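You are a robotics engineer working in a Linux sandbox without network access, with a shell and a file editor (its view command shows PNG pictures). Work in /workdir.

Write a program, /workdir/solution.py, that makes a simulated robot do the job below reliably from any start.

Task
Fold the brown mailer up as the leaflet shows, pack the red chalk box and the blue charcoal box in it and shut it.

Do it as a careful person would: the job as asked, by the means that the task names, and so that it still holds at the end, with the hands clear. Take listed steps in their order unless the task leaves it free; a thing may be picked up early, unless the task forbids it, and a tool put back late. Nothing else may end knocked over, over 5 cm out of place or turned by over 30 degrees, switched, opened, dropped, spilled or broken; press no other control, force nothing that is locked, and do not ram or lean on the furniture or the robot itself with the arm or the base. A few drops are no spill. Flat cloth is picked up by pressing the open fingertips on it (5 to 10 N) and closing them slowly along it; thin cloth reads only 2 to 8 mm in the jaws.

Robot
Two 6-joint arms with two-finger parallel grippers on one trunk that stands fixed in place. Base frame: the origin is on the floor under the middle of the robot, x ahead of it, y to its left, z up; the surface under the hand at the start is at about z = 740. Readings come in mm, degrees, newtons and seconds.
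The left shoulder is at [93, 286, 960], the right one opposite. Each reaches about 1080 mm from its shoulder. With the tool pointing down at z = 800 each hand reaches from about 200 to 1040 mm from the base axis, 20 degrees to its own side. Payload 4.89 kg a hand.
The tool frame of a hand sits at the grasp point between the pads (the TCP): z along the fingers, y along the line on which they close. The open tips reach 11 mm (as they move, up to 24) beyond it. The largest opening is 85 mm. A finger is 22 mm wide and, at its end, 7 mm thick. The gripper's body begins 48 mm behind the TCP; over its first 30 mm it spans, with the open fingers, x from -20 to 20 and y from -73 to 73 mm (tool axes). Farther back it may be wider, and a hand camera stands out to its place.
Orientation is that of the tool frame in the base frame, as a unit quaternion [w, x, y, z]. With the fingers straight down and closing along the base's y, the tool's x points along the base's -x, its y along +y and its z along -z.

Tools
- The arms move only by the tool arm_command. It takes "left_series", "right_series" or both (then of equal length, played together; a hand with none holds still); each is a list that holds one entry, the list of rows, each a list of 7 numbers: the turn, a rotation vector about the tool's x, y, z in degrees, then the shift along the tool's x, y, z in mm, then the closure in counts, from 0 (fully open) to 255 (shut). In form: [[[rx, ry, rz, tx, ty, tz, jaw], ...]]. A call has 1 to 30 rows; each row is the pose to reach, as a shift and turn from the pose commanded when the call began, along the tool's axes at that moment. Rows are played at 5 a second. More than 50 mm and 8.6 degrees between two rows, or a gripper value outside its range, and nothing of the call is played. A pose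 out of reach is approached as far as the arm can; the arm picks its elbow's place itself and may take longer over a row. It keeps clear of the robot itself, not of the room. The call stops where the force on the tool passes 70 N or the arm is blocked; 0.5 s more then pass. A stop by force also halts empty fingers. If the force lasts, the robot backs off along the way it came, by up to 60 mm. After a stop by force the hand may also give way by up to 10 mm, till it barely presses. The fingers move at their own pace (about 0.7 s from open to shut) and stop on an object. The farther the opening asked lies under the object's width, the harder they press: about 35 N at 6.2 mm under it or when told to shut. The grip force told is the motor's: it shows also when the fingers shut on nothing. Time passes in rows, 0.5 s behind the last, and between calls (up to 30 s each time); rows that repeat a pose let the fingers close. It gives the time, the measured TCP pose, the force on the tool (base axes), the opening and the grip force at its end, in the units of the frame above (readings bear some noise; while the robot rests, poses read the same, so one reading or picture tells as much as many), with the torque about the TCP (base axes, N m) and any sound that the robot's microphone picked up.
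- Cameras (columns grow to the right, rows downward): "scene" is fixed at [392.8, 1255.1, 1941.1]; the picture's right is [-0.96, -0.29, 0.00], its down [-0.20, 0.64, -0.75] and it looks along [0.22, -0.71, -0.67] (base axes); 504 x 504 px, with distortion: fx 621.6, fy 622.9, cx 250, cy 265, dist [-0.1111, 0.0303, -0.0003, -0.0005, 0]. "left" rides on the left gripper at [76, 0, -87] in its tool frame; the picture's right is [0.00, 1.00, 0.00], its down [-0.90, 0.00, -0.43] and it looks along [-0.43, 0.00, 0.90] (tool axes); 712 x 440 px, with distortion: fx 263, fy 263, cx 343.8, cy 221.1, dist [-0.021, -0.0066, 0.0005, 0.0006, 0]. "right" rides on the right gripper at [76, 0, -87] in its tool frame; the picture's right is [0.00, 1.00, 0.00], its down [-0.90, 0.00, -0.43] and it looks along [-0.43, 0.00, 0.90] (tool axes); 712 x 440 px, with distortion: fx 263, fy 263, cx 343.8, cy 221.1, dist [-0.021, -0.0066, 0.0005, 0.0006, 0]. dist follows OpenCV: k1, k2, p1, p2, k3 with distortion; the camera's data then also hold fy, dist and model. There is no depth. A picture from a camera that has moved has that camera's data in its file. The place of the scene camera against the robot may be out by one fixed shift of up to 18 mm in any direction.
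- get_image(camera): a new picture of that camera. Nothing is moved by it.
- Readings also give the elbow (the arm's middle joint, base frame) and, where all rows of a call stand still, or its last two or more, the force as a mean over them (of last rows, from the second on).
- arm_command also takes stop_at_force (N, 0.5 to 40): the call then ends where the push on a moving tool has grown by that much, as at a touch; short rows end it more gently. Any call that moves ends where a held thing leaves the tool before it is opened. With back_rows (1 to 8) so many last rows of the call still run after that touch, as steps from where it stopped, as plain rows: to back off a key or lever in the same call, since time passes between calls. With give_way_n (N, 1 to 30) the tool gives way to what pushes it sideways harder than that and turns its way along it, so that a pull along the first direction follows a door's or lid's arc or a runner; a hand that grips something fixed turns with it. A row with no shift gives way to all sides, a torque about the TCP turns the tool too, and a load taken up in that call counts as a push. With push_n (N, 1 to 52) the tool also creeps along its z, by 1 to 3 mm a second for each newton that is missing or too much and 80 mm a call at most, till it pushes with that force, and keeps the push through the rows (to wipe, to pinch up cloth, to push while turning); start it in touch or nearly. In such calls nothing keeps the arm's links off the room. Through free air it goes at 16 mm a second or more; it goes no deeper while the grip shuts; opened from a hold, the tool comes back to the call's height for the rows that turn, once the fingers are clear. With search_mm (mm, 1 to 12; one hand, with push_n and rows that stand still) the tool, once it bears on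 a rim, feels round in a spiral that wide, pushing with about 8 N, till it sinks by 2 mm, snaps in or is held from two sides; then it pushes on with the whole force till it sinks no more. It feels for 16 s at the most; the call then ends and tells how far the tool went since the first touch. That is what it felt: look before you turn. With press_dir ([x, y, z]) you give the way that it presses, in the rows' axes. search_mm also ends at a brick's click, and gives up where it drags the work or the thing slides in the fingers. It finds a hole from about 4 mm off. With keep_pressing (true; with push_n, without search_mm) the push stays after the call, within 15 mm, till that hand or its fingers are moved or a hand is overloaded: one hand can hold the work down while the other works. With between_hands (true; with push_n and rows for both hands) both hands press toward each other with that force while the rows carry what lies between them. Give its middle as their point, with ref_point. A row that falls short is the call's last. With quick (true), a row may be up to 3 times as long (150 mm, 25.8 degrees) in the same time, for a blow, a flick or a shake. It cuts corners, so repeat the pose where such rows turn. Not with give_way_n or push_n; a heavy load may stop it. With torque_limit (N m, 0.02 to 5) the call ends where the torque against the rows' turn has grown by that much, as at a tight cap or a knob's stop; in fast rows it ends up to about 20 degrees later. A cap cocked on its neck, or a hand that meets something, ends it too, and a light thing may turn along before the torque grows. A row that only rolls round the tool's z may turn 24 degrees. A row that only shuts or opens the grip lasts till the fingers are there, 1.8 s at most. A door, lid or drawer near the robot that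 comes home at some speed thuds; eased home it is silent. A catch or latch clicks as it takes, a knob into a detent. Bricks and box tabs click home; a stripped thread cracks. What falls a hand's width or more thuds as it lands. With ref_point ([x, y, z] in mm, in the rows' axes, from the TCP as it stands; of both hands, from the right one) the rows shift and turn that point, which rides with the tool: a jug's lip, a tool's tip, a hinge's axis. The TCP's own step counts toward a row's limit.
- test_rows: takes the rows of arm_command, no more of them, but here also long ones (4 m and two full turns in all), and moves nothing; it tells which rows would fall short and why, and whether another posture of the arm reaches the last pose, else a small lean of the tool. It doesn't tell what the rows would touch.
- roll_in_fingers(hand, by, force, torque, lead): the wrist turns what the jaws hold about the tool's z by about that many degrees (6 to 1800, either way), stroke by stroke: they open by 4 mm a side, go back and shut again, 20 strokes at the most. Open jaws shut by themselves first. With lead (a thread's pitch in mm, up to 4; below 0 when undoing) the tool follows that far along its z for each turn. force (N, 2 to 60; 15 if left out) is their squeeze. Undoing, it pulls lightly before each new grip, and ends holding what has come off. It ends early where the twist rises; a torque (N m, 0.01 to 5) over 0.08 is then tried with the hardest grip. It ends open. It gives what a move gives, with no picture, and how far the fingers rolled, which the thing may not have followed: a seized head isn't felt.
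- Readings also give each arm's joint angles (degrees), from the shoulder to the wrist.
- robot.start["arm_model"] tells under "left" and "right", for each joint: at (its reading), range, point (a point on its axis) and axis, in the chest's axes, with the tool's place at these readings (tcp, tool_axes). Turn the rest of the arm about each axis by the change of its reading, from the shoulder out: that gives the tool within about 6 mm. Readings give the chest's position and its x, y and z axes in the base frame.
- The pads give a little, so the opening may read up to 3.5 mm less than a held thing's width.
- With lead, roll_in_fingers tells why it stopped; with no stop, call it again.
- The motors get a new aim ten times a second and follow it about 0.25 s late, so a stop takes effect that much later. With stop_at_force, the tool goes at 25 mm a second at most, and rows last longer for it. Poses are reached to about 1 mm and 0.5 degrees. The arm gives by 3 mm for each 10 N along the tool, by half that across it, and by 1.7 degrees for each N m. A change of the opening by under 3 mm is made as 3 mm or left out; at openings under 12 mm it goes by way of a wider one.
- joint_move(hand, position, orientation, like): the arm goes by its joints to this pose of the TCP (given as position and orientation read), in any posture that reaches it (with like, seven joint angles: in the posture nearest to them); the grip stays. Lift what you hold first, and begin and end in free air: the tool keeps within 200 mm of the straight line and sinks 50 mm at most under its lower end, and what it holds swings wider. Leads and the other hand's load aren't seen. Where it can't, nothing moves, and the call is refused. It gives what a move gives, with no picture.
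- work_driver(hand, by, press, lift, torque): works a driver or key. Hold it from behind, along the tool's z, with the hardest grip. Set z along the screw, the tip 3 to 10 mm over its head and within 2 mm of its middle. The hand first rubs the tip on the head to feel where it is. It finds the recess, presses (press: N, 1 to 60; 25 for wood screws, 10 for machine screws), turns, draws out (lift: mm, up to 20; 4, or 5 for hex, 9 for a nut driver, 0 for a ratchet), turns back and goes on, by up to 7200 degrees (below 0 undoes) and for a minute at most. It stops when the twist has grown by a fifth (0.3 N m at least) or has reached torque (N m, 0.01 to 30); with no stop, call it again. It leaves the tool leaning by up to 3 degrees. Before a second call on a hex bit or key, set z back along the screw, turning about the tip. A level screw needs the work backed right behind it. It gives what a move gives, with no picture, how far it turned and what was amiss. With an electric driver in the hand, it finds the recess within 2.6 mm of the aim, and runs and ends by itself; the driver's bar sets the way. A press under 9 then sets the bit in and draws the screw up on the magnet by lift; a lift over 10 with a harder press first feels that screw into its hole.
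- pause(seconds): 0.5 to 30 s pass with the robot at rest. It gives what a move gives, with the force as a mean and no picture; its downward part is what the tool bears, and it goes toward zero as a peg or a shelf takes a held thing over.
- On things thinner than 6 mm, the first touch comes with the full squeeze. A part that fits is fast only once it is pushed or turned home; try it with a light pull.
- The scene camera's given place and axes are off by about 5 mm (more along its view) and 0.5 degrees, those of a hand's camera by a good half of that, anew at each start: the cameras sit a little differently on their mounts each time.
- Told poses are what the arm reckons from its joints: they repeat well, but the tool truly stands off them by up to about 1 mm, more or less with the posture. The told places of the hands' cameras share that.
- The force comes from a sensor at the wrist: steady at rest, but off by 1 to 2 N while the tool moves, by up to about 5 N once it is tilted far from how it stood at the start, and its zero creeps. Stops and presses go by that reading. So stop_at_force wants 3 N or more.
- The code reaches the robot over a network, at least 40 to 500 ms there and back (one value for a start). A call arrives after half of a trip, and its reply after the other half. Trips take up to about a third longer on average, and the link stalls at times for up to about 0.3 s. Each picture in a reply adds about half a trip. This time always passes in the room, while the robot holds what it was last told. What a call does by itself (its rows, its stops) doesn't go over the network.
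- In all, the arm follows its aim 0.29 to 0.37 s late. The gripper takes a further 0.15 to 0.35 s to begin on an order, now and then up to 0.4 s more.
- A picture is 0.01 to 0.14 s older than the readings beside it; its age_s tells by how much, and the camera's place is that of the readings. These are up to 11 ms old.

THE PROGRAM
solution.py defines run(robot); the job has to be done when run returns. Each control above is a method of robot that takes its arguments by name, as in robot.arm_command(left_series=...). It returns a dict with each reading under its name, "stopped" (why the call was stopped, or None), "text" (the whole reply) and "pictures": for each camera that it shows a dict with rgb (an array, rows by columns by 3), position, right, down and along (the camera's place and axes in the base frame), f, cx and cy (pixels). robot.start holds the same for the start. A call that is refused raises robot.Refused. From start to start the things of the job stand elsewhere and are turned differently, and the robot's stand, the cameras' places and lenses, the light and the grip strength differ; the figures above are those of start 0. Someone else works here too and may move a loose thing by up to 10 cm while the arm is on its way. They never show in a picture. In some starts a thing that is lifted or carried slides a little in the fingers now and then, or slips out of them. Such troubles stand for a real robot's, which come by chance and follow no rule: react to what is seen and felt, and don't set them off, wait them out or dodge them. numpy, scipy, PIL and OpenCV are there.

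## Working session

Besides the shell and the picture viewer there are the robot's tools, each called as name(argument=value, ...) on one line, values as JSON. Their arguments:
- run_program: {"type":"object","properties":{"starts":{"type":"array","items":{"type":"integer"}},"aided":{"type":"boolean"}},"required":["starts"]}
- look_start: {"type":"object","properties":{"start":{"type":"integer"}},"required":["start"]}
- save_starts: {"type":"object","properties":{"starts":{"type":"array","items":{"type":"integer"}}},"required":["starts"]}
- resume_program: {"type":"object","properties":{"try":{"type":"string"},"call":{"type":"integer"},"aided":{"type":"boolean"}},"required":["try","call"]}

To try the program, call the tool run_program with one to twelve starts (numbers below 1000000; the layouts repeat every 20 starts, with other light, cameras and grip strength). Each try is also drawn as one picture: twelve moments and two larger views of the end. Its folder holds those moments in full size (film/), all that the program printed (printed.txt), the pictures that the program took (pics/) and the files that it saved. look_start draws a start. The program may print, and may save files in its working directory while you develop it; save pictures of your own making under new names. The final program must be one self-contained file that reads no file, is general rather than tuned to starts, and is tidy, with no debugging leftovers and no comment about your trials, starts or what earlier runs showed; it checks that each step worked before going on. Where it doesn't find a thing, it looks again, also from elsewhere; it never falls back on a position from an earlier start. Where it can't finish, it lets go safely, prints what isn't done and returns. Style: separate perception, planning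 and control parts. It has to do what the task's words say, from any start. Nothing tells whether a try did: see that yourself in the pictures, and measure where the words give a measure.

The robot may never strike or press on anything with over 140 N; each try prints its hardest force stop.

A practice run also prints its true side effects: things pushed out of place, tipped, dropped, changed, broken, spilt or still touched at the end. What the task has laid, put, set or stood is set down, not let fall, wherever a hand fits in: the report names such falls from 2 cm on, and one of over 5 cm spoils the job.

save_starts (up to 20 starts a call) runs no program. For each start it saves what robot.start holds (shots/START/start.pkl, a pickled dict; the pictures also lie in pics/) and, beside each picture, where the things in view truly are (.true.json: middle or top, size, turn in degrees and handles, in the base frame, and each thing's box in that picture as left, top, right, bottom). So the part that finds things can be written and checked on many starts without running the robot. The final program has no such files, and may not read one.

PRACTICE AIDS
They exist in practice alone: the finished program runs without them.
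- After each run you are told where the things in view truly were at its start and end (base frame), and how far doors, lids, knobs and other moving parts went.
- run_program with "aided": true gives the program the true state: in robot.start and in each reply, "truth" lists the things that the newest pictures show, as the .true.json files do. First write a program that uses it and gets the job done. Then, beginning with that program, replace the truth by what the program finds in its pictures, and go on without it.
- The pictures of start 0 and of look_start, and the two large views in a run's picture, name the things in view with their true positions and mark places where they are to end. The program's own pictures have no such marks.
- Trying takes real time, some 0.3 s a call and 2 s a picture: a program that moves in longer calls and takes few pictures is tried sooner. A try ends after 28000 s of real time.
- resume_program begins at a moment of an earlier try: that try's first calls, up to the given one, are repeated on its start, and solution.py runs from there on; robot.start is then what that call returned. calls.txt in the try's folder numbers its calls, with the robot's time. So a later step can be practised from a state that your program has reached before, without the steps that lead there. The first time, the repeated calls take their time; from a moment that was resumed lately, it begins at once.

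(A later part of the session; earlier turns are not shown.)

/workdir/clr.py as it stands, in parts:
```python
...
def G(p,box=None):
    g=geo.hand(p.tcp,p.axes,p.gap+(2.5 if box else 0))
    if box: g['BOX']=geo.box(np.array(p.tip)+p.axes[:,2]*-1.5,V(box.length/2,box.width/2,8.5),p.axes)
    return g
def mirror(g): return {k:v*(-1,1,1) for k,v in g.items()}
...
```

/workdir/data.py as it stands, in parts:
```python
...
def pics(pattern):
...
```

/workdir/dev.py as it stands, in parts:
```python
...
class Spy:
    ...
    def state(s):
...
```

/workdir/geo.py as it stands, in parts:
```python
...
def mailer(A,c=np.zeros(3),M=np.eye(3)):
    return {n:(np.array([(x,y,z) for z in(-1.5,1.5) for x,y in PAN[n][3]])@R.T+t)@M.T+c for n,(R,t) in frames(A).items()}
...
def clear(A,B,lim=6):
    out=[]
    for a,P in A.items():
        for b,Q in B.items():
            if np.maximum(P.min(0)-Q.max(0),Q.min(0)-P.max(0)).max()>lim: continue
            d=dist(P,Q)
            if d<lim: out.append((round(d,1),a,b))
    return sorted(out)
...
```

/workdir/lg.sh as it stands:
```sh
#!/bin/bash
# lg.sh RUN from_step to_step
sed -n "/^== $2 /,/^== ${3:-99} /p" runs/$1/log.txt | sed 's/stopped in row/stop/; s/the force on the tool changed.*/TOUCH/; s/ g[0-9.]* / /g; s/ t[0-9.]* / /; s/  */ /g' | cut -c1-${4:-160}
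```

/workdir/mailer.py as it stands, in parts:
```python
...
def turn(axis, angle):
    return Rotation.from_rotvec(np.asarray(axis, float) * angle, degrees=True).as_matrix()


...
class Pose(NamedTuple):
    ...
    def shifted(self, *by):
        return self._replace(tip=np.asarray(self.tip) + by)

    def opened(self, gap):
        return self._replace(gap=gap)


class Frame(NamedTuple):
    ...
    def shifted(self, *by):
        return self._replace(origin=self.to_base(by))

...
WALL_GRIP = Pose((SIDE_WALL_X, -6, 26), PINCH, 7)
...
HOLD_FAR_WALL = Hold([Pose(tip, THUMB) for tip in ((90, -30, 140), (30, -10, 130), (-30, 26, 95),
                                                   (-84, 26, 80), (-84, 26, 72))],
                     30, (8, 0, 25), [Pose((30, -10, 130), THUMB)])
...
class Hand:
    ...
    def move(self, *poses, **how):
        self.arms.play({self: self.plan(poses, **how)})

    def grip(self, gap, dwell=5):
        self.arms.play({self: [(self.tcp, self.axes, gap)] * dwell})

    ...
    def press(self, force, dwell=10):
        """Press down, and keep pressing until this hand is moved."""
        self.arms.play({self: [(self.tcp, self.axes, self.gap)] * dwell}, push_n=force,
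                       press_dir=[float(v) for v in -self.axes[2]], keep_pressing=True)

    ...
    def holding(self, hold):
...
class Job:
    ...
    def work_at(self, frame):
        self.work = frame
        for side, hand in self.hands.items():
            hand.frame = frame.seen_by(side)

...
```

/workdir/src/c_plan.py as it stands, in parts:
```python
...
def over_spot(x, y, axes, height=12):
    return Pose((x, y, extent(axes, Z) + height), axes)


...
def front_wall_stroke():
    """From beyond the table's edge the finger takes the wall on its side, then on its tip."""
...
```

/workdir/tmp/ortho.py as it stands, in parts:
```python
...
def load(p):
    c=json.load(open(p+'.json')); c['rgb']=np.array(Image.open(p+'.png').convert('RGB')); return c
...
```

```bash
cd /workdir && ./lg.sh 033_start14 7 8 170; ./lg.sh 033_start16 11 12 150
```

```text
== 7 roll the inner walls down (after call 133)
#134 roll_sides.holding l:F[1.4 1.7 0. ] w0.0 | 
#135 roll_sides.holding l:F[ 1.7 1.5 -0.1] w0.0 | 
#136 holding.press l:F[-4.1 4. 30.6] w0.0 | rout=49 
#137 roll_sides.roll r:F[ 1.5 0.1 -0.2] w49.6 | 
#138 roll_sides.roll r:F[ 0.5 -4.9 4. ] w51.9 | F=81 rbe=102 rfe=101 rin=17 rout=92 rtop=73 
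#139 roll_sides.roll r:F[ 0.8 -2.9 1. ] w45.2 | rbe=105 rfe=112 rin=44 rout=93 rtop=67 stop 5 (right hand): the held thing left the tool; the commanded pose is now the me
#140 roll_sides.roll r:F[ 1.6 -2. 4.7] w36.0 | F=80 rbe=98 rfe=98 rin=80 rout=92 rtop=68 
#141 roll_sides.roll r:F[ 2.4 -1.9 -8.4] w15.1 | B=79 rbe=90 rfe=90 rin=108 rout=90 rtop=64 
#142 roll.pinch_wall r:F[ 3. -4.1 -7.8] w10.4 | rin=116 rtop=62 
#143 holding.back_off l:F[ 2.1 1.5 -0.6] w0.0 | B=80 M=(0,5,4,0,1) rin=118 
#144 roll_sides.holding l:F[ 1.5 1.5 -0.7] w0.0 | 
#145 latch.holding l:F[ 3.3 4. -0.5] w0.0 | M=(1,5,4,0,1) 
#146 latch.holding l:F[ 3. 3.9 -0.4] w0.0 | M=(0,5,4,0,1) 
#147 holding.press l:F[-0.7 9. 29.7] w0.0 | F=81 M=(1,5,2,0,1) rin=114 rtop=66 
#148 latch.clicked r:F[ 1.4 0.9 -0.4] w13.9 | B=81 M=(1,5,2,0,0) rbe=89 rfe=89 rin=104 rtop=71 
#149 clicked.pinch_wall r:F[1.2 1.1 1.3] w11.9 | B=82 F=82 M=(1,5,1,0,0) rin=105 
#150 latch.clicked r:F[ 1.4 0.3 -0.1] w13.3 | 
#151 clicked.pinch_wall r:F[ 1.3 -0.3 -0.6] w11.9 | 
#152 latch.clicked r:F[ 1.1 0.3 -0.5] w13.9 | 
#153 clicked.pinch_wall r:F[0.6 2.5 0.3] w11.9 | lfe=86 
STOPPED could not press the right tab into its slot
#154 stand_clear.grip r:F[1.2 0.3 0.1] w28.4 | 
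#155 stand_clear r:F[ 4. -3.4 -4.9] w27.3 | M=(-1,-4,1,1,0) rin=106 rtop=70 stops so far: 1, the hardest at 76 N stop 9 (left hand): the force on the tool passed its limi
#156 stand_clear l:F[ 2.6 3.9 -0.8] w0.0 | stops so far: 1, the hardest at 76 N
END B=82 F=82 M=(-1,-4,1,1,0) blue=(-366,117,8,111,0) lbe=84 lfe=86 lid=1 lin=1 lout=46 ltop=45 lwing=1 rbe=89 red=(371,84,8,-90,0) rfe=89 rin=106 rout=90 rtop=70 rwing=1
== 11 pack the red chalk box (after call 218)
#219 packed.hold_tray l:F[-1.4 0.4 1.3] w32.0 | 
#220 packed.hold_tray l:F[-1.7 -0.6 1.9] w32.0 | 
#221 hold_tray.pinch_wall l:F[-1.4 1.8 1.2] w9.6 | M=(0,0,2,0,0) blue=(-6,33,12,0,0) lbe=90 lfe=90 lin=98 rbe=90 rfe=90 rin=93 
#222 let_go_of_wall.grip r:F[ 0.6 1. -0.4] w32.0 | M=(1,0,1,0,0) blue=(-4,32,11,0,0) rbe=89 rfe=89 rtop=86 
#223 hold_tray.let_go_of_wall r:F[ 0.3 0.4 -0.3] w32.0 | M=(1,0,2,0,0) blue=(-4,32,12,0,0) 
#224 packed.hold_tray r:F[-0.8 2.3 -0.3] w0.0 | M=(1,0,1,0,0) blue=(-4,32,11,0,0) 
#225 insert.pick r:F[-0.5 0.1 0.8] w73.2 | M=(1,0,2,0,0) blue=(-4,32,12,0,0) 
#226 tNone insert.pick | {'camera': 'right'}
#227 insert.pick r:F[-0.2 -0.1 0.9] w73.2 | 
#228 pick.feel r:F[ 0. -0.1 0.6] w73.2 | 
#229 insert.pick r:F[-0.4 -0.2 -0.1] w44.8 | red=(371,20,9,-90,0) 
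#230 packed.insert r:F[-0.3 -0.1 0.2] w41.2 | red=(211,-22,8,1,0) stop 20 (right hand): the held thing left the tool; the commanded pose is now the me
#231 packed.lose_box r:F[-0.4 -0.3 -0.2] w41.2 | 
#232 packed.is_in_tray r:F[-0.4 -0.2 0. ] w84.8 | 
#233 tNone packed.is_in_tray | {'camera': 'right'}
#234 insert.pick r:F[-0.4 -0.3 0.9] w72.8 | 
#235 tNone insert.pick | {'camera': 'right'}
#236 insert.pick r:F[-0.3 -0.3 0.5] w72.8 | 
#237 tNone insert.pick | {'camera': 'right'}
#238 insert.pick r:F[-0.1 -0.1 0.8] w72.8 | 
#239 pick.feel r:F[-0.1 -0.3 0.9] w72.8 | 
#240 insert.pick r:F[-0.2 -0.1 0.1] w44.8 | red=(211,-19,9,1,0) 
#241 packed.insert r:F[-0.2 -0.3 -0.7] w44.8 | red=(211,-20,89,0,0) 
#242 packed.insert r:F[-0.3 -0.3 0.4] w40.8 | red=(120,-20,38,0,50) stop 8 (right hand): the held thing left the tool; the commanded pose is now the m
#243 packed.lose_box r:F[-0.1 -0.1 -0.2] w40.8 | 
#244 packed.is_in_tray r:F[-0.3 0. 0.3] w85.2 | 
#245 tNone packed.is_in_tray | {'camera': 'right'}
#246 insert.pick r:F[-0.4 -0.4 0.4] w73.2 | 
#247 tNone insert.pick | {'camera': 'right'}
#248 pick.search_box r:F[-0.2 0. 0.1] w85.2 | 
#249 tNone pick.search_box | {'camera': 'right'}
#250 insert.pick r:F[-0.2 -0.5 0.5] w73.2 | 
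#251 tNone insert.pick | {'camera': 'right'}
#252 insert.pick r:F[-0.3 -0.3 0.6] w73.2 | 
#253 pick.feel r:F[-1.1 -0.5 2.4] w73.2 | stop 7 (right hand): TOUCH
#254 insert.pick r:F[-0.2 -0.5 0.2] w73.2 | 
#255 insert.pick r:F[ 0. -0.1 0.3] w73.2 | lin=97 
#256 tNone insert.pick | {'camera': 'right'}
#257 insert.pick r:F[-0.3 -0.5 0.4] w73.2 | 
#258 pick.feel r:F[-1.2 -0.8 2.1] w73.2 | stop 7 (right hand): TOUCH
#259 insert.pick r:F[ 0. -0.4 -0.1] w73.2 | 
#260 insert.pick r:F[-0.3 -0.4 1. ] w73.2 | 
#261 tNone insert.pick | {'camera': 'right'}
#262 insert.pick r:F[-0.1 0. 0.8] w73.2 | 
#263 pick.feel r:F[-0.9 -1.5 2.1] w73.2 | M=(0,0,1,0,0) blue=(-5,32,11,0,0) rbe=90 red=(121,-20,37,0,48) rfe=90 rin=94 stop 7 (right hand): TOUCH
#264 insert.pick r:F[-0.2 -0.2 -0.1] w73.2 | M=(0,0,2,0,0) blue=(-5,32,12,0,0) rbe=89 rfe=89 
#265 insert.pick r:F[-0.6 -0.1 0.9] w73.2 | 
#266 tNone insert.pick | {'camera': 'right'}
#267 insert.pick r:F[ 0.1 -0.1 0.9] w73.2 | 
#268 pick.feel r:F[-0.2 -1. 1.5] w73.2 | M=(0,0,1,0,0) blue=(-5,32,11,0,0) rbe=90 red=(123,-19,37,0,46) rfe=90 stop 7 (right hand): TOUCH
#269 insert.pick r:F[ 0.1 -0.2 -0.4] w73.2 | rbe=89 red=(124,-19,37,0,46) rfe=89 
#270 insert.pick r:F[-0.1 -0.3 0.7] w73.2 | M=(0,0,2,0,0) blue=(-5,32,12,0,0) 
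#271 tNone insert.pick | {'camera': 'right'}
#272 insert.pick r:F[-0.3 0. 0.7] w73.2 | 
#273 pick.feel r:F[-1.2 -0.4 4. ] w73.2 | M=(0,0,1,0,0) blue=(-5,32,11,0,0) rbe=90 red=(125,-19,36,0,46) rfe=90 
#274 insert.pick r:F[-0.4 -0.6 0.2] w60.0 | M=(0,0,2,0,0) blue=(-5,32,12,0,0) rbe=89 red=(126,-18,36,0,45) rfe=89 rtop=85 
#275 insert.pick r:F[-1. -0.8 3.2] w73.2 | blue=(-5,32,11,0,0) red=(126,-17,36,0,45) 
#276 insert.pick r:F[-0.1 -0.3 -0.2] w73.2 | blue=(-5,32,12,0,0) red=(127,-17,36,0,45) 
STOPPED the red chalk box can't be gripped
#277 stand_clear r:F[-0.2 -0.2 -0.2] w73.2 | lid=-34 
#278 stand_clear.grip l:F[-2.1 0.3 1.5] w25.2 | M=(0,0,1,0,0) blue=(-5,32,11,0,0) lbe=89 lfe=89 lin=96 red=(127,-17,36,0,44) 
#279 stand_clear l:F[-2.4 -0.6 1.3] w25.2 | 
END B=90 F=90 M=(0,0,1,0,0) blue=(-5,32,11,0,0) lbe=89 lfe=89 lid=-34 lin=96 lout=90 ltop=83 lwing=94 rbe=89 red=(127,-17,36,0,44) rfe=89 rin=94 rout=
```

```bash
cd /workdir && for s in 13 14 15 16; do echo start $s; ./lg.sh 033_start$s 2 5 120 | grep -E 'M=|^==' | tail -9; done; grep -E '^#(229|230|240|241|242) ' runs/033_start16/log.txt | cut -c1-60
```

```text
start 13
#57 fold_back_wall.bent l:F[-2.7 -0.5 -2.1] w0.0 | M=(0,1,7,1,16) 
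#59 fold_back_wall.bent l:F[-3. -0.1 -2.3] w0.0 | M=(0,1,5,1,12) rwing=1 
#61 bent.holding l:F[-2.9 0.1 -1.8] w0.0 | M=(-1,1,5,1,12) 
#62 holding.press l:F[-2.6 0.5 39.4] w0.0 | B=11 M=(-1,1,1,1,0) lid=5 rwing=15 
#64 stroke.grip r:F[11.3 1.7 6.4] w0.0 | B=147 M=(0,1,1,1,0) lbe=-28 lid=0 rbe=-28 
== 4 fold the front wall up (after call 67)
#73 fold.stroke r:F[-3.2 -0.7 5.9] w0.0 | F=138 M=(0,5,1,2,0) lfe=-9 rfe=-9 stops so far: 1, the hardest at 70 N stop 23
#74 stand_clear r:F[-0.8 0.2 -0.1] w0.0 | F=73 M=(1,9,1,5,0) lfe=-1 stops so far: 1, the hardest at 70 N
END B=80 F=73 M=(1,9,1,5,0) blue=(-300,86,8,-90,0) lbe=-12 lfe=-1 lid=1 rbe=-12 red=(370,81,8,90,0) rfe=-1 rwing=13
start 14
#52 bent.holding l:F[-1.2 0.2 -3.3] w0.0 | M=(0,3,6,2,11) 
#53 holding.press l:F[ 1.6 3.7 38. ] w0.0 | B=10 M=(0,4,1,2,0) lid=4 rwing=16 
#54 bent.stroke r:F[14.2 -0.4 9.1] w0.0 | B=146 M=(1,3,1,1,0) lbe=-24 lid=1 rbe=-24 rwing=14 
== 4 fold the front wall up (after call 58)
#62 fold.stroke r:F[ 2.1 0.2 -0.3] w0.0 | M=(1,4,1,1,0) 
#64 fold.stroke r:F[-7.8 -0.8 9.4] w0.0 | F=142 M=(1,5,1,2,0) lfe=-14 rfe=-14 
#65 stroke.grip r:F[-5.5 1.1 7.6] w0.0 | F=144 M=(1,6,1,2,0) lfe=-21 rfe=-21 
#67 holding.back_off l:F[ 1.2 1.5 -0.4] w0.0 | M=(1,5,1,2,0) 
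== 5 fold the ears in (after call 67)
start 15
== 3 fold the back wall up (after call 45)
#48 fold_back_wall.bent l:F[-0.5 -0.8 4. ] w0.0 | M=(0,1,6,-1,15) 
#50 fold_back_wall.bent l:F[-0.1 -1.1 3.1] w0.0 | M=(-1,0,4,0,12) rwing=1 
#53 holding.press l:F[-0.3 0.3 38. ] w0.0 | B=11 M=(-1,0,0,0,0) lid=5 rwing=14 
== 4 fold the front wall up (after call 58)
#60 fold_front_wall.holding l:F[0.1 0.1 0.8] w0.0 | B=81 M=(-1,0,0,-1,0) 
#64 fold.stroke r:F[-10.2 -1.2 11.8] w0.0 | F=145 M=(-1,2,0,0,0) lfe=-20 rfe=-20 
#67 holding.back_off l:F[0.2 0.1 0.2] w0.0 | M=(-1,1,0,0,0) 
== 5 fold the ears in (after call 67)
start 16
#50 fold_back_wall.bent l:F[-4.5 -1.5 2.4] w0.0 | M=(-2,-2,5,0,13) rwing=1 
#51 bent.holding l:F[-4.9 -1.8 2.3] w0.0 | M=(-2,-2,5,0,12) 
#53 holding.press l:F[-1.1 0.6 38.5] w0.0 | B=11 M=(-2,-2,1,0,0) lid=5 rwing=14 
== 4 fold the front wall up (after call 58)
#61 holding.press l:F[-9.6 2.9 34.8] w0.0 | B=80 M=(-1,-2,1,0,0) 
#64 fold.stroke r:F[-7.1 0.7 11. ] w0.0 | F=144 M=(-1,0,1,1,0) lfe=-19 rfe=-19 
#66 fold.stroke r:F[-0.5 3.3 -0.6] w0.0 | F=83 M=(-1,1,1,1,0) lfe=-10 rfe=-10 
#67 holding.back_off l:F[-0.3 0. -0.6] w0.0 | M=(-1,0,1,1,0) 
== 5 fold the ears in (after call 67)
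#229 t608.3 insert.pick r:F[-0.4 -0.2 -0.1] w44.8 g17.1 | re
#230 t613.0 packed.insert r:F[-0.3 -0.1  0.2] w41.2 g0.1 | r
#240 t631.9 insert.pick r:F[-0.2 -0.1  0.1] w44.8 g17.1 | re
#241 t633.9 packed.insert r:F[-0.2 -0.3 -0.7] w44.8 g17.3 | 
#242 t636.1 packed.insert r:F[-0.3 -0.3  0.4] w40.8 g0.0 | r
```

```bash
cd /workdir && python - <<'EOF'
import pickle,glob,mailer
for f in sorted(glob.glob('runs/03[0-3]*/state.pkl')):
    s=pickle.load(open(f,'rb'))
    if 2 in s: print(f,s[2]['work'].origin.round(1),round(s[2]['work'].yaw,2))
EOF
ls runs/033_start13/film
```

```text
runs/030_start0/state.pkl [611.9  -0.  740.3] -90.01
runs/030_start1/state.pkl [611.7  -0.  739.9] -90.01
runs/030_start3/state.pkl [611.9   0.  740.2] -90.0
runs/030_start4/state.pkl [662.3  -0.  740.3] -90.02
runs/030_start5/state.pkl [611.7  -0.  740.3] -90.07
runs/030_start6/state.pkl [611.6  -0.  740.1] -90.05
runs/031_start4/state.pkl [662.2  -0.  740.3] -90.01
runs/031_start7/state.pkl [612.    0.  740.1] -89.99
runs/032_start10/state.pkl [611.5  -0.  740.3] -90.09
runs/032_start12/state.pkl [612.    0.  740.2] -89.99
runs/032_start7/state.pkl [611.9   0.  740.1] -89.97
runs/032_start8/state.pkl [612.    0.  740.2] -89.97
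runs/033_start13/state.pkl [611.9  -0.  740.1] -90.0
runs/033_start14/state.pkl [612.2  -0.  740.2] -90.0
runs/033_start15/state.pkl [612.2   0.  740.6] -89.95
runs/033_start16/state.pkl [661.8  -0.  740.1] -90.01
00_0s.png
01_17s.png
02_39s.png
03_53s.png
04_64s.png
05_81s.png
06_93s.png
07_114s.png
08_132s.png
09_150s.png
10_178s.png
11_192s.png
```

```bash
cd /workdir && cat >> dev.py <<'EOF'
def attach(robot,run,step,n=0,holder=None):
    """a Job at an arbitrary moment of an earlier run (work frame from the start of that step)"""
    st=pickle.load(open(f'/workdir/runs/{run}/state.pkl','rb'))[step]
    spy=Spy(robot,n); job=spy.job=M.Job(spy); job.table=st['table']; job.blank=st['blank']; job.boxes=st['boxes']; job.work_at(st['work'])
    job.tray_holder=job.hands.get(holder or st['holder']); spy.T={**st['T'],**spy.T}
    if n==st['n']:
        for side,(tcp,axes,gap) in st['hands'].items(): h=job.hands[side]; h.tcp,h.axes,h.gap=tcp,axes,gap
    else:
        for h in job.hands.values(): h.gap=0 if h.width<1 else h.width
    _l=spy.log
    def log(*a): _l(*a); print(' '.join(map(str,a)).replace('stopped in row','stop')[:170])
    spy.log=log
    return job,spy
EOF
cat > t.py <<'EOF'
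import dev
from mailer import *
def run(robot):
    job,spy=dev.attach(robot,'033_start14',7,144); R,L=job.right,job.left
    R.gap=7; R.move(WALL_GRIP)
    for g in (14,10.6):
        R.move(WALL_GRIP.opened(g),dwell=6)
    with L.holding(HOLD_FAR_WALL._replace(force=12)):
        L.press(20); L.press(30)
        R.move(WALL_GRIP.opened(14),dwell=6)
        R.move(WALL_GRIP,dwell=6)
EOF
```

```text
(no output)
```

resume_program(try="033_start14", call=144, aided=true)

```text
start 14: the program ran to its end; ended at 419 s after 12 calls; force stops 0; side effects: order mailer right side is still touched; order mailer right inner is still touched; picture: runs/034_start14/film.png
truly, at the start (base frame, mm): brown mailer middle [781.0, 103.0, 741.0], turned -64.0 degrees; red chalk box middle [838.0, -239.0, 748.0], turned -107.0 degrees; brown mailer inside top [784.0, 105.0, 743.0], turned -64.0 degrees; blue charcoal box middle [729.0, 366.0, 748.0], turned 21.0 degrees; brown mailer left inner wall middle [702.0, 267.0, 741.0], turned to -0.0 degrees (shut 90.0, open 0.0); brown mailer left wall top middle [716.0, 238.0, 741.0], turned to -0.0 degrees (shut 90.0, open 0.0); brown mailer left outer wall middle [730.0, 209.0, 741.0], turned to -0.0 degrees (shut 90.0, open 0.0); brown mailer left back ear middle [805.0, 235.0, 741.0], turned to 0.0 degrees (shut 90.0, open 0.0); brown mailer left front ear middle [663.0, 166.0, 741.0], turned to -0.0 degrees (shut 90.0, open 0.0); brown mailer left lid wing middle [882.0, 261.0, 741.0], turned to 0.0 degrees (shut 90.0, open 0.0); brown mailer back wall middle [853.0, 138.0, 741.0], turned to -0.0 degrees (shut 90.0, open 0.0); brown mailer front wall middle [708.0, 69.0, 741.0], turned to 0.0 degrees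 (shut 90.0, open 0.0); brown mailer right front ear middle [756.0, -28.0, 741.0], turned to -0.0 degrees (shut 90.0, open 0.0); brown mailer lid middle [924.0, 173.0, 741.0], turned to -0.0 degrees (shut 90.0, open 0.0); yellow t-shirt middle [986.0, 501.0, 772.0], its own corners (two of the hem, then the upper outer ends) [[1000.0, 416.0, 742.0], [982.0, 493.0, 741.0], [1084.0, 549.0, 741.0], [912.0, 444.0, 741.0]], the middle of its top edge [1013.0, 591.0, 742.0], 21% lying open; brown mailer tuck flap middle [992.0, 205.0, 741.0], turned to -0.0 degrees (shut 90.0, open 0.0)
truly, at the end (base frame, mm): brown mailer middle [619.0, 0.0, 741.0], turned -90.0 degrees; red chalk box middle [696.0, -371.0, 748.0], turned -180.0 degrees; brown mailer inside top [623.0, 0.0, 743.0], turned -90.0 degrees; blue charcoal box middle [729.0, 366.0, 748.0], turned 21.0 degrees; brown mailer right front ear middle [585.0, -85.0, 772.0], turned to 89.5 degrees (shut 90.0, open 0.0); brown mailer right wall top middle [619.0, -85.0, 801.0], turned to 69.7 degrees (shut 90.0, open 0.0); brown mailer right inner wall middle [619.0, -82.0, 774.0], turned to 110.3 degrees (shut 90.0, open 0.0); brown mailer right outer wall middle [619.0, -88.0, 771.0], turned to 89.9 degrees (shut 90.0, open 0.0); brown mailer right back ear middle [652.0, -85.0, 772.0], turned to 89.5 degrees (shut 90.0, open 0.0); brown mailer front wall middle [563.0, 0.0, 770.0], turned to 81.4 degrees (shut 90.0, open 0.0); brown mailer right lid wing middle [681.0, -98.0, 849.0], turned to 14.3 degrees (shut 90.0, open 0.0); brown mailer lid middle [686.0, 0.0, 848.0], turned to 0.8 degrees (shut 90.0, open 0.0); brown mailer left lid wing middle [686.0, 98.0, 849.0], turned to 0.6 degrees (shut 90.0, open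 0.0); brown mailer left inner wall middle [620.0, 128.0, 818.0], turned to 1.2 degrees (shut 90.0, open 0.0); brown mailer tuck flap middle [697.0, 0.0, 923.0], turned to -0.3 degrees (shut 90.0, open 0.0); brown mailer back wall middle [675.0, 0.0, 770.0], turned to 81.4 degrees (shut 90.0, open 0.0)
truly, parts that move: brown mailer left inner wall turns from 90 (shut) to 0 (open) degrees: -0 at the start, -0 to 11.9 on the way, 1.2 at the end; brown mailer left wall top turns from 90 (shut) to 0 (open) degrees: -0 at the start, -0 to 82.5 on the way, 44.6 at the end; brown mailer left outer wall turns from 90 (shut) to 0 (open) degrees: -0 at the start, -0 to 87.5 on the way, 46.4 at the end; brown mailer left back ear turns from 90 (shut) to 0 (open) degrees: 0 at the start, -29.7 to 145.5 on the way, 83.7 at the end; brown mailer left front ear turns from 90 (shut) to 0 (open) degrees: -0 at the start, -20.9 to 149 on the way, 86.5 at the end; brown mailer left lid wing turns from 90 (shut) to 0 (open) degrees: 0 at the start, 0 to 0.6 on the way, 0.6 at the end; brown mailer back wall turns from 90 (shut) to 0 (open) degrees: -0 at the start, -0.2 to 147.5 on the way, 81.4 at the end; brown mailer front wall turns from 90 (shut) to 0 (open) degrees: 0 at the start, -0.5 to 144 on the way, 81.4 at the end
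#145 t392.1  r:F[ 1.4  0.7 -1.1] w9.3 g4.4 | B=80 F=80 M=(0,5,6,0,1) blue=(-366,117,8,111,0) lbe=84 lfe=87 lid=1 lin=1 lout=46 ltop=45 lwing=1 rbe=90 red=(371,84,8,-90,0)
#146 t394.7  r:F[ 1.3  0.5 -1. ] w14.5 g1.6 | M=(2,5,5,-1,3) lfe=86 rbe=89 rfe=89 rin=111 rtop=61 
#147 t397.3  r:F[ 1.   0.5 -0.7] w11.3 g1.5 | M=(1,4,5,-1,3) rbe=90 rfe=90 rin=114 rtop=62 
#148 t400.9 holding l:F[ 2.9  4.5 -0.6] w0.0 g15.4 | M=(0,4,5,0,3) rtop=63 
#149 t402.2 holding l:F[ 2.5  4.3 -0.3] w0.0 g15.6 |  
#150 t405.0 holding.press l:F[ 1.2  5.3 13.2] w0.0 g11.3 | M=(1,7,1,0,0) rin=112 rtop=64 
#151 t407.8 press l:F[ 0.5  5.6 18.9] w0.0 g11.2 | B=81 F=81 rin=109 rtop=68 
#152 t410.6 press l:F[-2.6  8.3 29.1] w0.0 g10.8 | rbe=89 rfe=89 rin=106 rtop=71 
#153 t413.8  r:F[ 1.4  0.3 -0.5] w13.9 g0.1 |  
#154 t416.4  r:F[ 0.5 -1.1 -0.5] w11.3 g8.5 |  
#155 t417.6 holding.back_off l:F[ 2.9  3.8 -1.1] w0.0 g15.6 | M=(0,7,2,0,0) rbe=90 rfe=90 rin=110 rtop=70 
#156 t419.4 holding l:F[ 2.9  3.8 -1.1] w0.0 g15.6 | M=(0,7,1,0,0)
```

```bash
cd /workdir
for r in runs/032_* runs/033_start1[456]; do echo -n "$r: "; grep -E 'roll.pinch_wall' $r/log.txt | grep -oE 'w[0-9.]+ g[0-9.]+' | tr '\n' ' '; grep -m1 'holding.press' $r/log.txt | grep -oE 'g[0-9.]+ '; done
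cat > t.py <<'EOF'
import dev
from mailer import *
def run(robot):
    job,spy=dev.attach(robot,'033_start14',7,144); R,L=job.right,job.left
    R.gap=7; R.move(WALL_GRIP)
    with L.holding(HOLD_FAR_WALL._replace(force=20)):
        R.move(WALL_GRIP.shifted(0,0,-4),speed=1.5,dwell=2)
        R.move(WALL_GRIP.shifted(0,0,-8),speed=1.5,dwell=2)
        R.move(WALL_GRIP.shifted(0,0,-11),speed=1.5,dwell=2)
        R.grip(14,dwell=6)
        R.move(WALL_GRIP.opened(14)); R.move(WALL_GRIP,dwell=6)
EOF
```

```text
runs/032_start10: w9.6 g19.4 w9.6 g16.8 g19.6 
runs/032_start12: w9.4 g13.0 w9.4 g12.5 g16.6 
runs/032_start7: w9.6 g7.3 w9.6 g11.2 g28.0 
runs/032_start8: w9.7 g19.2 w9.7 g28.2 g34.0 
runs/033_start14: w10.4 g6.4 g10.7 
runs/033_start15: w9.2 g14.2 w9.6 g22.1 g29.5 
runs/033_start16: w9.2 g19.2 w9.6 g19.2 g19.3 
```

resume_program(try="033_start14", call=144, aided=true)

```text
start 14: the program ran to its end; ended at 416 s after 12 calls; force stops 0; side effects: order mailer right side is still touched; order mailer right inner is still touched; picture: runs/035_start14/film.png
truly, at the start (base frame, mm): brown mailer middle [781.0, 103.0, 741.0], turned -64.0 degrees; red chalk box middle [838.0, -239.0, 748.0], turned -107.0 degrees; brown mailer inside top [784.0, 105.0, 743.0], turned -64.0 degrees; blue charcoal box middle [729.0, 366.0, 748.0], turned 21.0 degrees; brown mailer left inner wall middle [702.0, 267.0, 741.0], turned to -0.0 degrees (shut 90.0, open 0.0); brown mailer left wall top middle [716.0, 238.0, 741.0], turned to -0.0 degrees (shut 90.0, open 0.0); brown mailer left outer wall middle [730.0, 209.0, 741.0], turned to -0.0 degrees (shut 90.0, open 0.0); brown mailer left back ear middle [805.0, 235.0, 741.0], turned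 to 0.0 degrees (shut 90.0, open 0.0); brown mailer left front ear middle [663.0, 166.0, 741.0], turned to -0.0 degrees (shut 90.0, open 0.0); brown mailer left lid wing middle [882.0, 261.0, 741.0], turned to 0.0 degrees (shut 90.0, open 0.0); brown mailer back wall middle [853.0, 138.0, 741.0], turned to -0.0 degrees (shut 90.0, open 0.0); brown mailer front wall middle [708.0, 69.0, 741.0], turned to 0.0 degrees (shut 90.0, open 0.0); brown mailer right front ear middle [756.0, -28.0, 741.0], turned to -0.0 degrees (shut 90.0, open 0.0); brown mailer lid middle [924.0, 173.0, 741.0], turned to -0.0 degrees (shut 90.0, open 0.0); yellow t-shirt middle [986.0, 501.0, 772.0], its own corners (two of the hem, then the upper outer ends) [[1000.0, 416.0, 742.0], [982.0, 493.0, 741.0], [1084.0, 549.0, 741.0], [912.0, 444.0, 741.0]], the middle of its top edge [1013.0, 591.0, 742.0], 21% lying open; brown mailer tuck flap middle [992.0, 205.0, 741.0], turned to -0.0 degrees (shut 90.0, open 0.0)
truly, at the end (base frame, mm): brown mailer middle [617.0, 1.0, 742.0], turned -91.0 degrees; red chalk box middle [696.0, -371.0, 748.0], turned -180.0 degrees; brown mailer inside top [621.0, 1.0, 743.0], turned -91.0 degrees; blue charcoal box middle [729.0, 366.0, 748.0], turned 21.0 degrees; brown mailer right front ear middle [586.0, -84.0, 770.0], turned to 89.5 degrees (shut 90.0, open 0.0); brown mailer right wall top middle [616.0, -84.0, 799.0], turned to 94.3 degrees (shut 90.0, open 0.0); brown mailer right inner wall middle [616.0, -81.0, 771.0], turned to 86.1 degrees (shut 90.0, open 0.0); brown mailer right outer wall middle [616.0, -88.0, 771.0], turned to 89.8 degrees (shut 90.0, open 0.0); brown mailer front wall middle [565.0, 1.0, 770.0], turned to 88.4 degrees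 (shut 90.0, open 0.0); brown mailer right lid wing middle [668.0, -97.0, 850.0], turned to 14.3 degrees (shut 90.0, open 0.0); brown mailer lid middle [674.0, 0.0, 849.0], turned to -1.5 degrees (shut 90.0, open 0.0); brown mailer tuck flap middle [678.0, 0.0, 924.0], turned to -0.3 degrees (shut 90.0, open 0.0); brown mailer left lid wing middle [674.0, 98.0, 850.0], turned to 0.6 degrees (shut 90.0, open 0.0); brown mailer left inner wall middle [618.0, 128.0, 818.0], turned to 1.2 degrees (shut 90.0, open 0.0); brown mailer back wall middle [670.0, 0.0, 771.0], turned to 88.0 degrees (shut 90.0, open 0.0); brown mailer left front ear middle [588.0, 87.0, 770.0], turned to 86.6 degrees (shut 90.0, open 0.0)
truly, parts that move: brown mailer left inner wall turns from 90 (shut) to 0 (open) degrees: -0 at the start, -0 to 1.2 on the way, 1.2 at the end; brown mailer left wall top turns from 90 (shut) to 0 (open) degrees: -0 at the start, -0 to 44.6 on the way, 44.6 at the end; brown mailer left outer wall turns from 90 (shut) to 0 (open) degrees: -0 at the start, -0 to -0 on the way, -0 at the end; brown mailer left back ear turns from 90 (shut) to 0 (open) degrees: 0 at the start, 0 to 83.8 on the way, 83.8 at the end; brown mailer left front ear turns from 90 (shut) to 0 (open) degrees: -0 at the start, -0 to 86.6 on the way, 86.6 at the end; brown mailer left lid wing turns from 90 (shut) to 0 (open) degrees: 0 at the start, 0 to 0.6 on the way, 0.6 at the end; brown mailer back wall turns from 90 (shut) to 0 (open) degrees: -0 at the start, -0 to 88 on the way, 88 at the end; brown mailer front wall turns from 90 (shut) to 0 (open) degrees: 0 at the start, 0 to 88.4 on the way, 88.4 at the end
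#145 t392.1  r:F[ 1.4  0.7 -1.1] w9.3 g4.4 | B=80 F=80 M=(0,5,6,0,1) blue=(-366,117,8,111,0) lbe=84 lfe=87 lid=1 lin=1 lout=46 ltop=45 lwing=1 rbe=78 red=(371,84,8,-90,0)
#146 t395.7 holding l:F[ 3.2  4.7 -0.5] w0.0 g15.2 |  
#147 t397.8 holding l:F[2.9 4.6 1. ] w0.0 g15.5 | M=(0,5,5,-1,1) 
#148 t400.6 holding.press l:F[-2.2  6.3 19.4] w0.0 g15.2 | F=81 M=(0,4,2,0,0) rin=115 rtop=65 
#149 t402.5  r:F[ 1.5 -0.7  2.5] w9.3 g4.1 | B=81 rin=113 rtop=66 
#150 t404.3  r:F[ 1.3 -1.2  6.7] w9.3 g4.9 | rin=111 rtop=69 
#151 t405.9  r:F[ 1.9 -2.9  7. ] w9.3 g5.1 | rin=109 rtop=71 
#152 t409.0 grip r:F[ 1.6  0.5 -0.3] w13.9 g0.0 | B=82 F=82 M=(0,5,2,0,0) rin=102 rtop=77 
#153 t410.0  r:F[ 1.3  0.6 -0.4] w13.9 g0.1 | rfe=89 rin=100 rtop=80 
#154 t412.7  r:F[ 2.  -2.5 -0.5] w9.6 g6.8 | B=87 F=88 M=(0,5,1,-1,0) lid=-2 rin=86 rtop=95 heard: click
#155 t413.9 holding.back_off l:F[ 2.4  4.4 -1.5] w0.0 g15.6 | B=88 M=(-1,5,2,-1,0) rfe=90 rtop=94 
#156 t415.5 holding l:F[ 3.4  3.7 -1.3] w0.0 g15.2 |
```

```bash
cd /workdir && python - <<'EOF'
from clr import *
st=M.front_wall_stroke()
def blank(F,B,dy): return {k:v+(0,dy,0) for k,v in geo.mailer({'front wall':F,'back wall':B}).items()}
for tip,el,fw in (((45,14),78,0),((45,22),78,0),((30,24),68,0),((30,26),68,5),((20,26),62,0),((20,28),62,6),((45,26),78,6)):
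    ax=M.turn(M.X,fw)@M.aim(0,el,-M.Y); H=mirror(G(M.over_spot(*tip,ax,height=2)))
    c=min((geo.clear(H,{'F':blank(F,80,6)['front wall']},40)[:1] or [(40,)])[0]+(F,) for F in range(110,151,4))
    lid=[B for B in range(84,60,-1) if not geo.clear(H,{k:v for k,v in blank(90,B,0).items() if k in('lid','back wall','left lid wing','tuck flap')},0.5)][:1]
    hh=min((geo.clear(H,G(p),60)[:1] or [(60,)])[0] for p in st.bend[-8:])
    print(tip,el,fw,c,'free back wall',lid,hh)
EOF
```

```text
(45, 14) 78 0 (np.float64(0.0), 'pad+', 'F', 146) free back wall [79] (np.float64(31.5), 'coupler+', 'coupler+')
(45, 22) 78 0 (np.float64(4.0), 'spring-', 'F', 142) free back wall [74] (np.float64(38.8), 'cam', 'coupler+')
(30, 24) 68 0 (np.float64(3.8), 'spring-', 'F', 146) free back wall [72] (np.float64(41.9), 'cam', 'coupler+')
(30, 26) 68 5 (np.float64(2.7), 'spring-', 'F', 146) free back wall [76] (np.float64(36.2), 'coupler+', 'coupler+')
(20, 26) 62 0 (np.float64(4.2), 'spring-', 'F', 146) free back wall [70] (np.float64(42.4), 'cam', 'coupler+')
(20, 28) 62 6 (np.float64(2.9), 'spring-', 'F', 146) free back wall [75] (np.float64(36.7), 'coupler+', 'coupler+')
(45, 26) 78 6 (np.float64(3.6), 'spring-', 'F', 142) free back wall [79] (np.float64(33.7), 'coupler+', 'coupler+')
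```

```bash
cd /workdir && python - <<'EOF'
import pickle,glob,numpy as np
for f in sorted(glob.glob('runs/03[0-3]*/pics.pkl')):
    L=pickle.load(open(f,'rb')); out=[]
    for n in('brown mailer','blue charcoal box','red chalk box'):
        seq=[]
        for p in L:
            if n in p['truth']:
                c=tuple(np.round(p['truth'][n]['centre'][:2]).astype(int).tolist())
                if not seq or np.hypot(*np.subtract(c,seq[-1]))>8: seq.append(c)
        out.append(n[:4]+str(seq).replace(' ',''))
    print(f.split('/')[1],*out)
EOF
```

```text
030_start0 brow[(731,98),(614,0)] blue[(741,369),(697,361)] red [(733,-222),(698,-370)]
030_start1 brow[(764,-29),(611,0)] blue[(804,297)] red [(774,-286),(698,-371)]
030_start3 brow[(742,-72),(612,0)] blue[(840,301)] red [(788,-306),(698,-370)]
030_start4 brow[(742,54),(699,-3),(676,-6)] blue[(825,327)] red [(777,-254),(746,-369)]
030_start5 brow[(748,190),(613,1)] blue[(719,442)] red [(852,-102),(696,-370)]
030_start6 brow[(744,221),(615,0)] blue[(849,488)] red [(849,-151),(698,-369)]
031_start4 brow[(742,54),(664,1),(726,1)] blue[(825,327),(760,6)] red [(777,-254),(744,-370),(716,-6)]
031_start7 brow[(748,146),(636,-1),(613,1)] blue[(767,448)] red [(721,-143),(702,-371)]
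032_start10 brow[(791,-45),(614,1),(675,1)] blue[(764,327),(674,2),(705,2)] red [(720,-368),(663,-15)]
032_start12 brow[(765,155),(615,0),(675,1)] blue[(824,413),(675,8),(707,7)] red [(766,-280),(697,-371),(663,-18)]
032_start7 brow[(748,146),(614,0),(673,1)] blue[(767,448),(675,6),(706,6)] red [(721,-143),(700,-369),(662,-11)]
032_start8 brow[(705,10),(614,0),(673,3)] blue[(816,305),(675,7),(705,7)] red [(844,-283),(698,-369),(662,-13)]
033_start13 brow[(767,-56),(615,0)] blue[(765,256),(698,300)] red [(734,-270),(693,-370)]
033_start14 brow[(781,103),(617,-1)] blue[(729,366)] red [(838,-239),(696,-371)]
033_start15 brow[(768,72),(615,0),(674,1)] blue[(788,359),(674,6),(707,6)] red [(845,-263),(696,-370),(663,-13)]
033_start16 brow[(770,127),(663,1),(724,2)] blue[(861,383),(724,7),(756,7)] red [(809,-260),(744,-369),(702,-211),(704,-120)]
```

```bash
cd /workdir && sed -n '/# --- Boxes ---/,$p' src/e_job.py
```

```text
    # --- Boxes ---

    def hand_for(self, box):
        return self.left if self.boxes[box].origin[1] > self.work.origin[1] else self.right

    def pick(self, hand, box):
        """Take the box by its top; gives the pose (base frame) in which it was taken."""
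        for _ in range(2 * TRIES):
            grasp = box_grasp(box, self.boxes[box], hand.side, GRIP_DEPTH)
            hand.move(grasp.shifted(0, 0, 190), grasp.shifted(0, 0, 110), base=True, dwell=2)
            place = locate_box([hand.picture()], box, self.table)
            if not (place and same_place(place, self.boxes[box], 25, 25, period=180)):
                self.boxes[box] = place or self.search_box(hand, box)
                continue
            self.boxes[box] = place
            grasp = box_grasp(box, place, hand.side, GRIP_DEPTH)
            hand.move(grasp.shifted(0, 0, 35), base=True, speed=25, dwell=2)
            if not hand.feel(grasp, force=6, base=True):
                closed = grasp.opened(box.width - 3.5)
                hand.move(closed, base=True, dwell=7)
                if abs(hand.width - box.width + 1) < 2 and hand.reading("gripper_force") > 5:
                    hand.carrying = box
                    return closed
                hand.move(grasp, base=True, dwell=4)
            hand.move(grasp.shifted(0, 0, 60), base=True)
        raise Unfinished(f"the {box.name} can't be gripped")

    def set_down(self, hand):
        box, (x, y, _) = hand.carrying, hand.base_pose.tip
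        hand.feel(hand.base_pose._replace(tip=vec(x, y, self.table + box.height - GRIP_DEPTH)),
                  force=4, speed=3, base=True)
        hand.carrying = None
        hand.grip(box.width + 16)
        hand.move(hand.base_pose.shifted(0, 0, 120), base=True)

    def lose_box(self, hand):
        hand.carrying = None
        hand.move(hand.base_pose.shifted(0, 0, 80), base=True)

    def pack(self, box, first):
        slot = slot_for(box, first)

        def packed():
            hand = self.hand_for(box)
            self.hold_tray(self.hands[-hand.side])
            try:
                self.insert(hand, box, slot)
            except Slipped:
                self.lose_box(hand)
            if not self.is_in_tray(hand, box):
                return False
            if first:
                self.push_back(hand, box, slot)
            self.lay_flat(hand, box, slot)
            return self.is_in_tray(hand, box)

        attempt(f"pack the {box.name}", packed)

    def is_in_tray(self, hand, box):
        hand.move(VIEW, dwell=2)
        place = locate_box([hand.picture()], box, self.table + CARD)
        return place and lies_in_tray(box, place, self.work)

    def insert(self, hand, box, slot):
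        """A box that meets something on its way in is taken back to the table."""
        start = self.pick(hand, box)
        beside, *over = way_over_wall(slot, hand.gap)
        way = carry_path(start, hand.frame.pose_to_base(beside))
        hand.move(*way, base=True, speed=25)
        hand.move(*over, speed=20, dwell=2)
        hand.feel(Pose(slot.tip, ACROSS, hand.gap), force=6)
        if hand.pose.tip[2] > slot.tip[2] + 12:
            hand.move(*over[::-1], beside, speed=20)
            hand.move(*way[::-1], base=True, speed=25, dwell=1)
            self.set_down(hand)
            return
        hand.carrying = None
        hand.grip(box.width + 4)
        hand.move(over[-1].opened(hand.gap), speed=15)

    def push_back(self, hand, box, slot):
        hand.move(in_tray(-26, CARRY_HEIGHT), in_tray(-26, 30), speed=20, dwell=2)
        end = slot.y - box.width / 2 - FINGER_THICKNESS
        hand.move(in_tray(-26, 16), in_tray(-18, 14), in_tray(end, 14), speed=4, dwell=2)
        hand.move(in_tray(end - 3, 26), in_tray(0, 44), speed=6)

    def lay_flat(self, hand, box, slot):
        """Feel the box's top; one that has caught on its neighbour's edge is swept off it."""
        top, y = CARD + box.height, min(slot.y + 8, 17)
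        for _ in range(TRIES):
            hand.move(in_tray(y, 60), in_tray(y, 44), speed=20, dwell=3)
            hand.feel(in_tray(y, top - 3), force=3, speed=3)
            height = hand.frame.to_local(hand.touch_point)[2]
            hand.back_off(0, 0, 25)
            if height < top + 4:
                break
            hand.move(in_tray(24, 45), in_tray(24, top + 2), in_tray(13, top + 2), speed=5)
        hand.move(in_tray(0, CARRY_HEIGHT))

    # --- Shutting ---

    def shut_lid(self):
        holder = self.tray_holder
        hand = self.hands[-holder.side]
        self.square_tray()
        self.let_go_of_wall(holder)
        holder.move(REST)
        with holder.holding(HOLD_NEAR_WALL):
            attempt("shut the lid", lambda: self.tuck_lid_in(hand))
        self.arms.move_both(lambda side: [REST.shifted(0, 0, 60)])

    def tuck_lid_in(self, hand):
        """Tells whether the lid went all the way down and does not follow the finger up."""
        approach, swing = lid_swing()
        hand.move(*approach)
        hand.move(*swing, speed=12)
        hand.move(*lid_tucking(), speed=5, dwell=2)
        hand.press(12, dwell=20)
        down = hand.frame.to_local(hand.touch_point)[2] < WALL_HEIGHT + 1
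        hand.back_off(0, 0, 9, speed=3)
        hand.grip(hand.gap, dwell=12)
        following = hand.force
        hand.move(hand.pose.shifted(0, 0, 110), dwell=8)
        print("lid", down, following - hand.force)
        return down and (following - hand.force)[2] < 2 * LEAST_SPRING

    def stand_clear(self):
        """Set down what is carried, let go, and draw the hands back along their fingers."""
        for hand in self.hands.values():
            with suppress(Unfinished, Slipped, self.arms.robot.Refused):
                if hand.carrying:
                    self.set_down(hand)
                elif hand.width > hand.gap + 1:
                    hand.grip(min(hand.width + 16, FULL_GAP))
                back = hand.base_pose.shifted(*-70 * hand.axes[:, 2])
                hand.move(back, back.shifted(0, 0, 80), base=True, speed=15)


def run(robot):
    job = Job(robot)
    steps = job.steps()
    for index, (_, step) in enumerate(steps):
        try:
            step()
        except (Unfinished, robot.Refused) as trouble:
            print(f"Stopped: {trouble}. Not done: {', '.join(name for name, _ in steps[index:])}.")
            job.stand_clear()
            return
    print("The mailer is folded, packed and shut.")
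```

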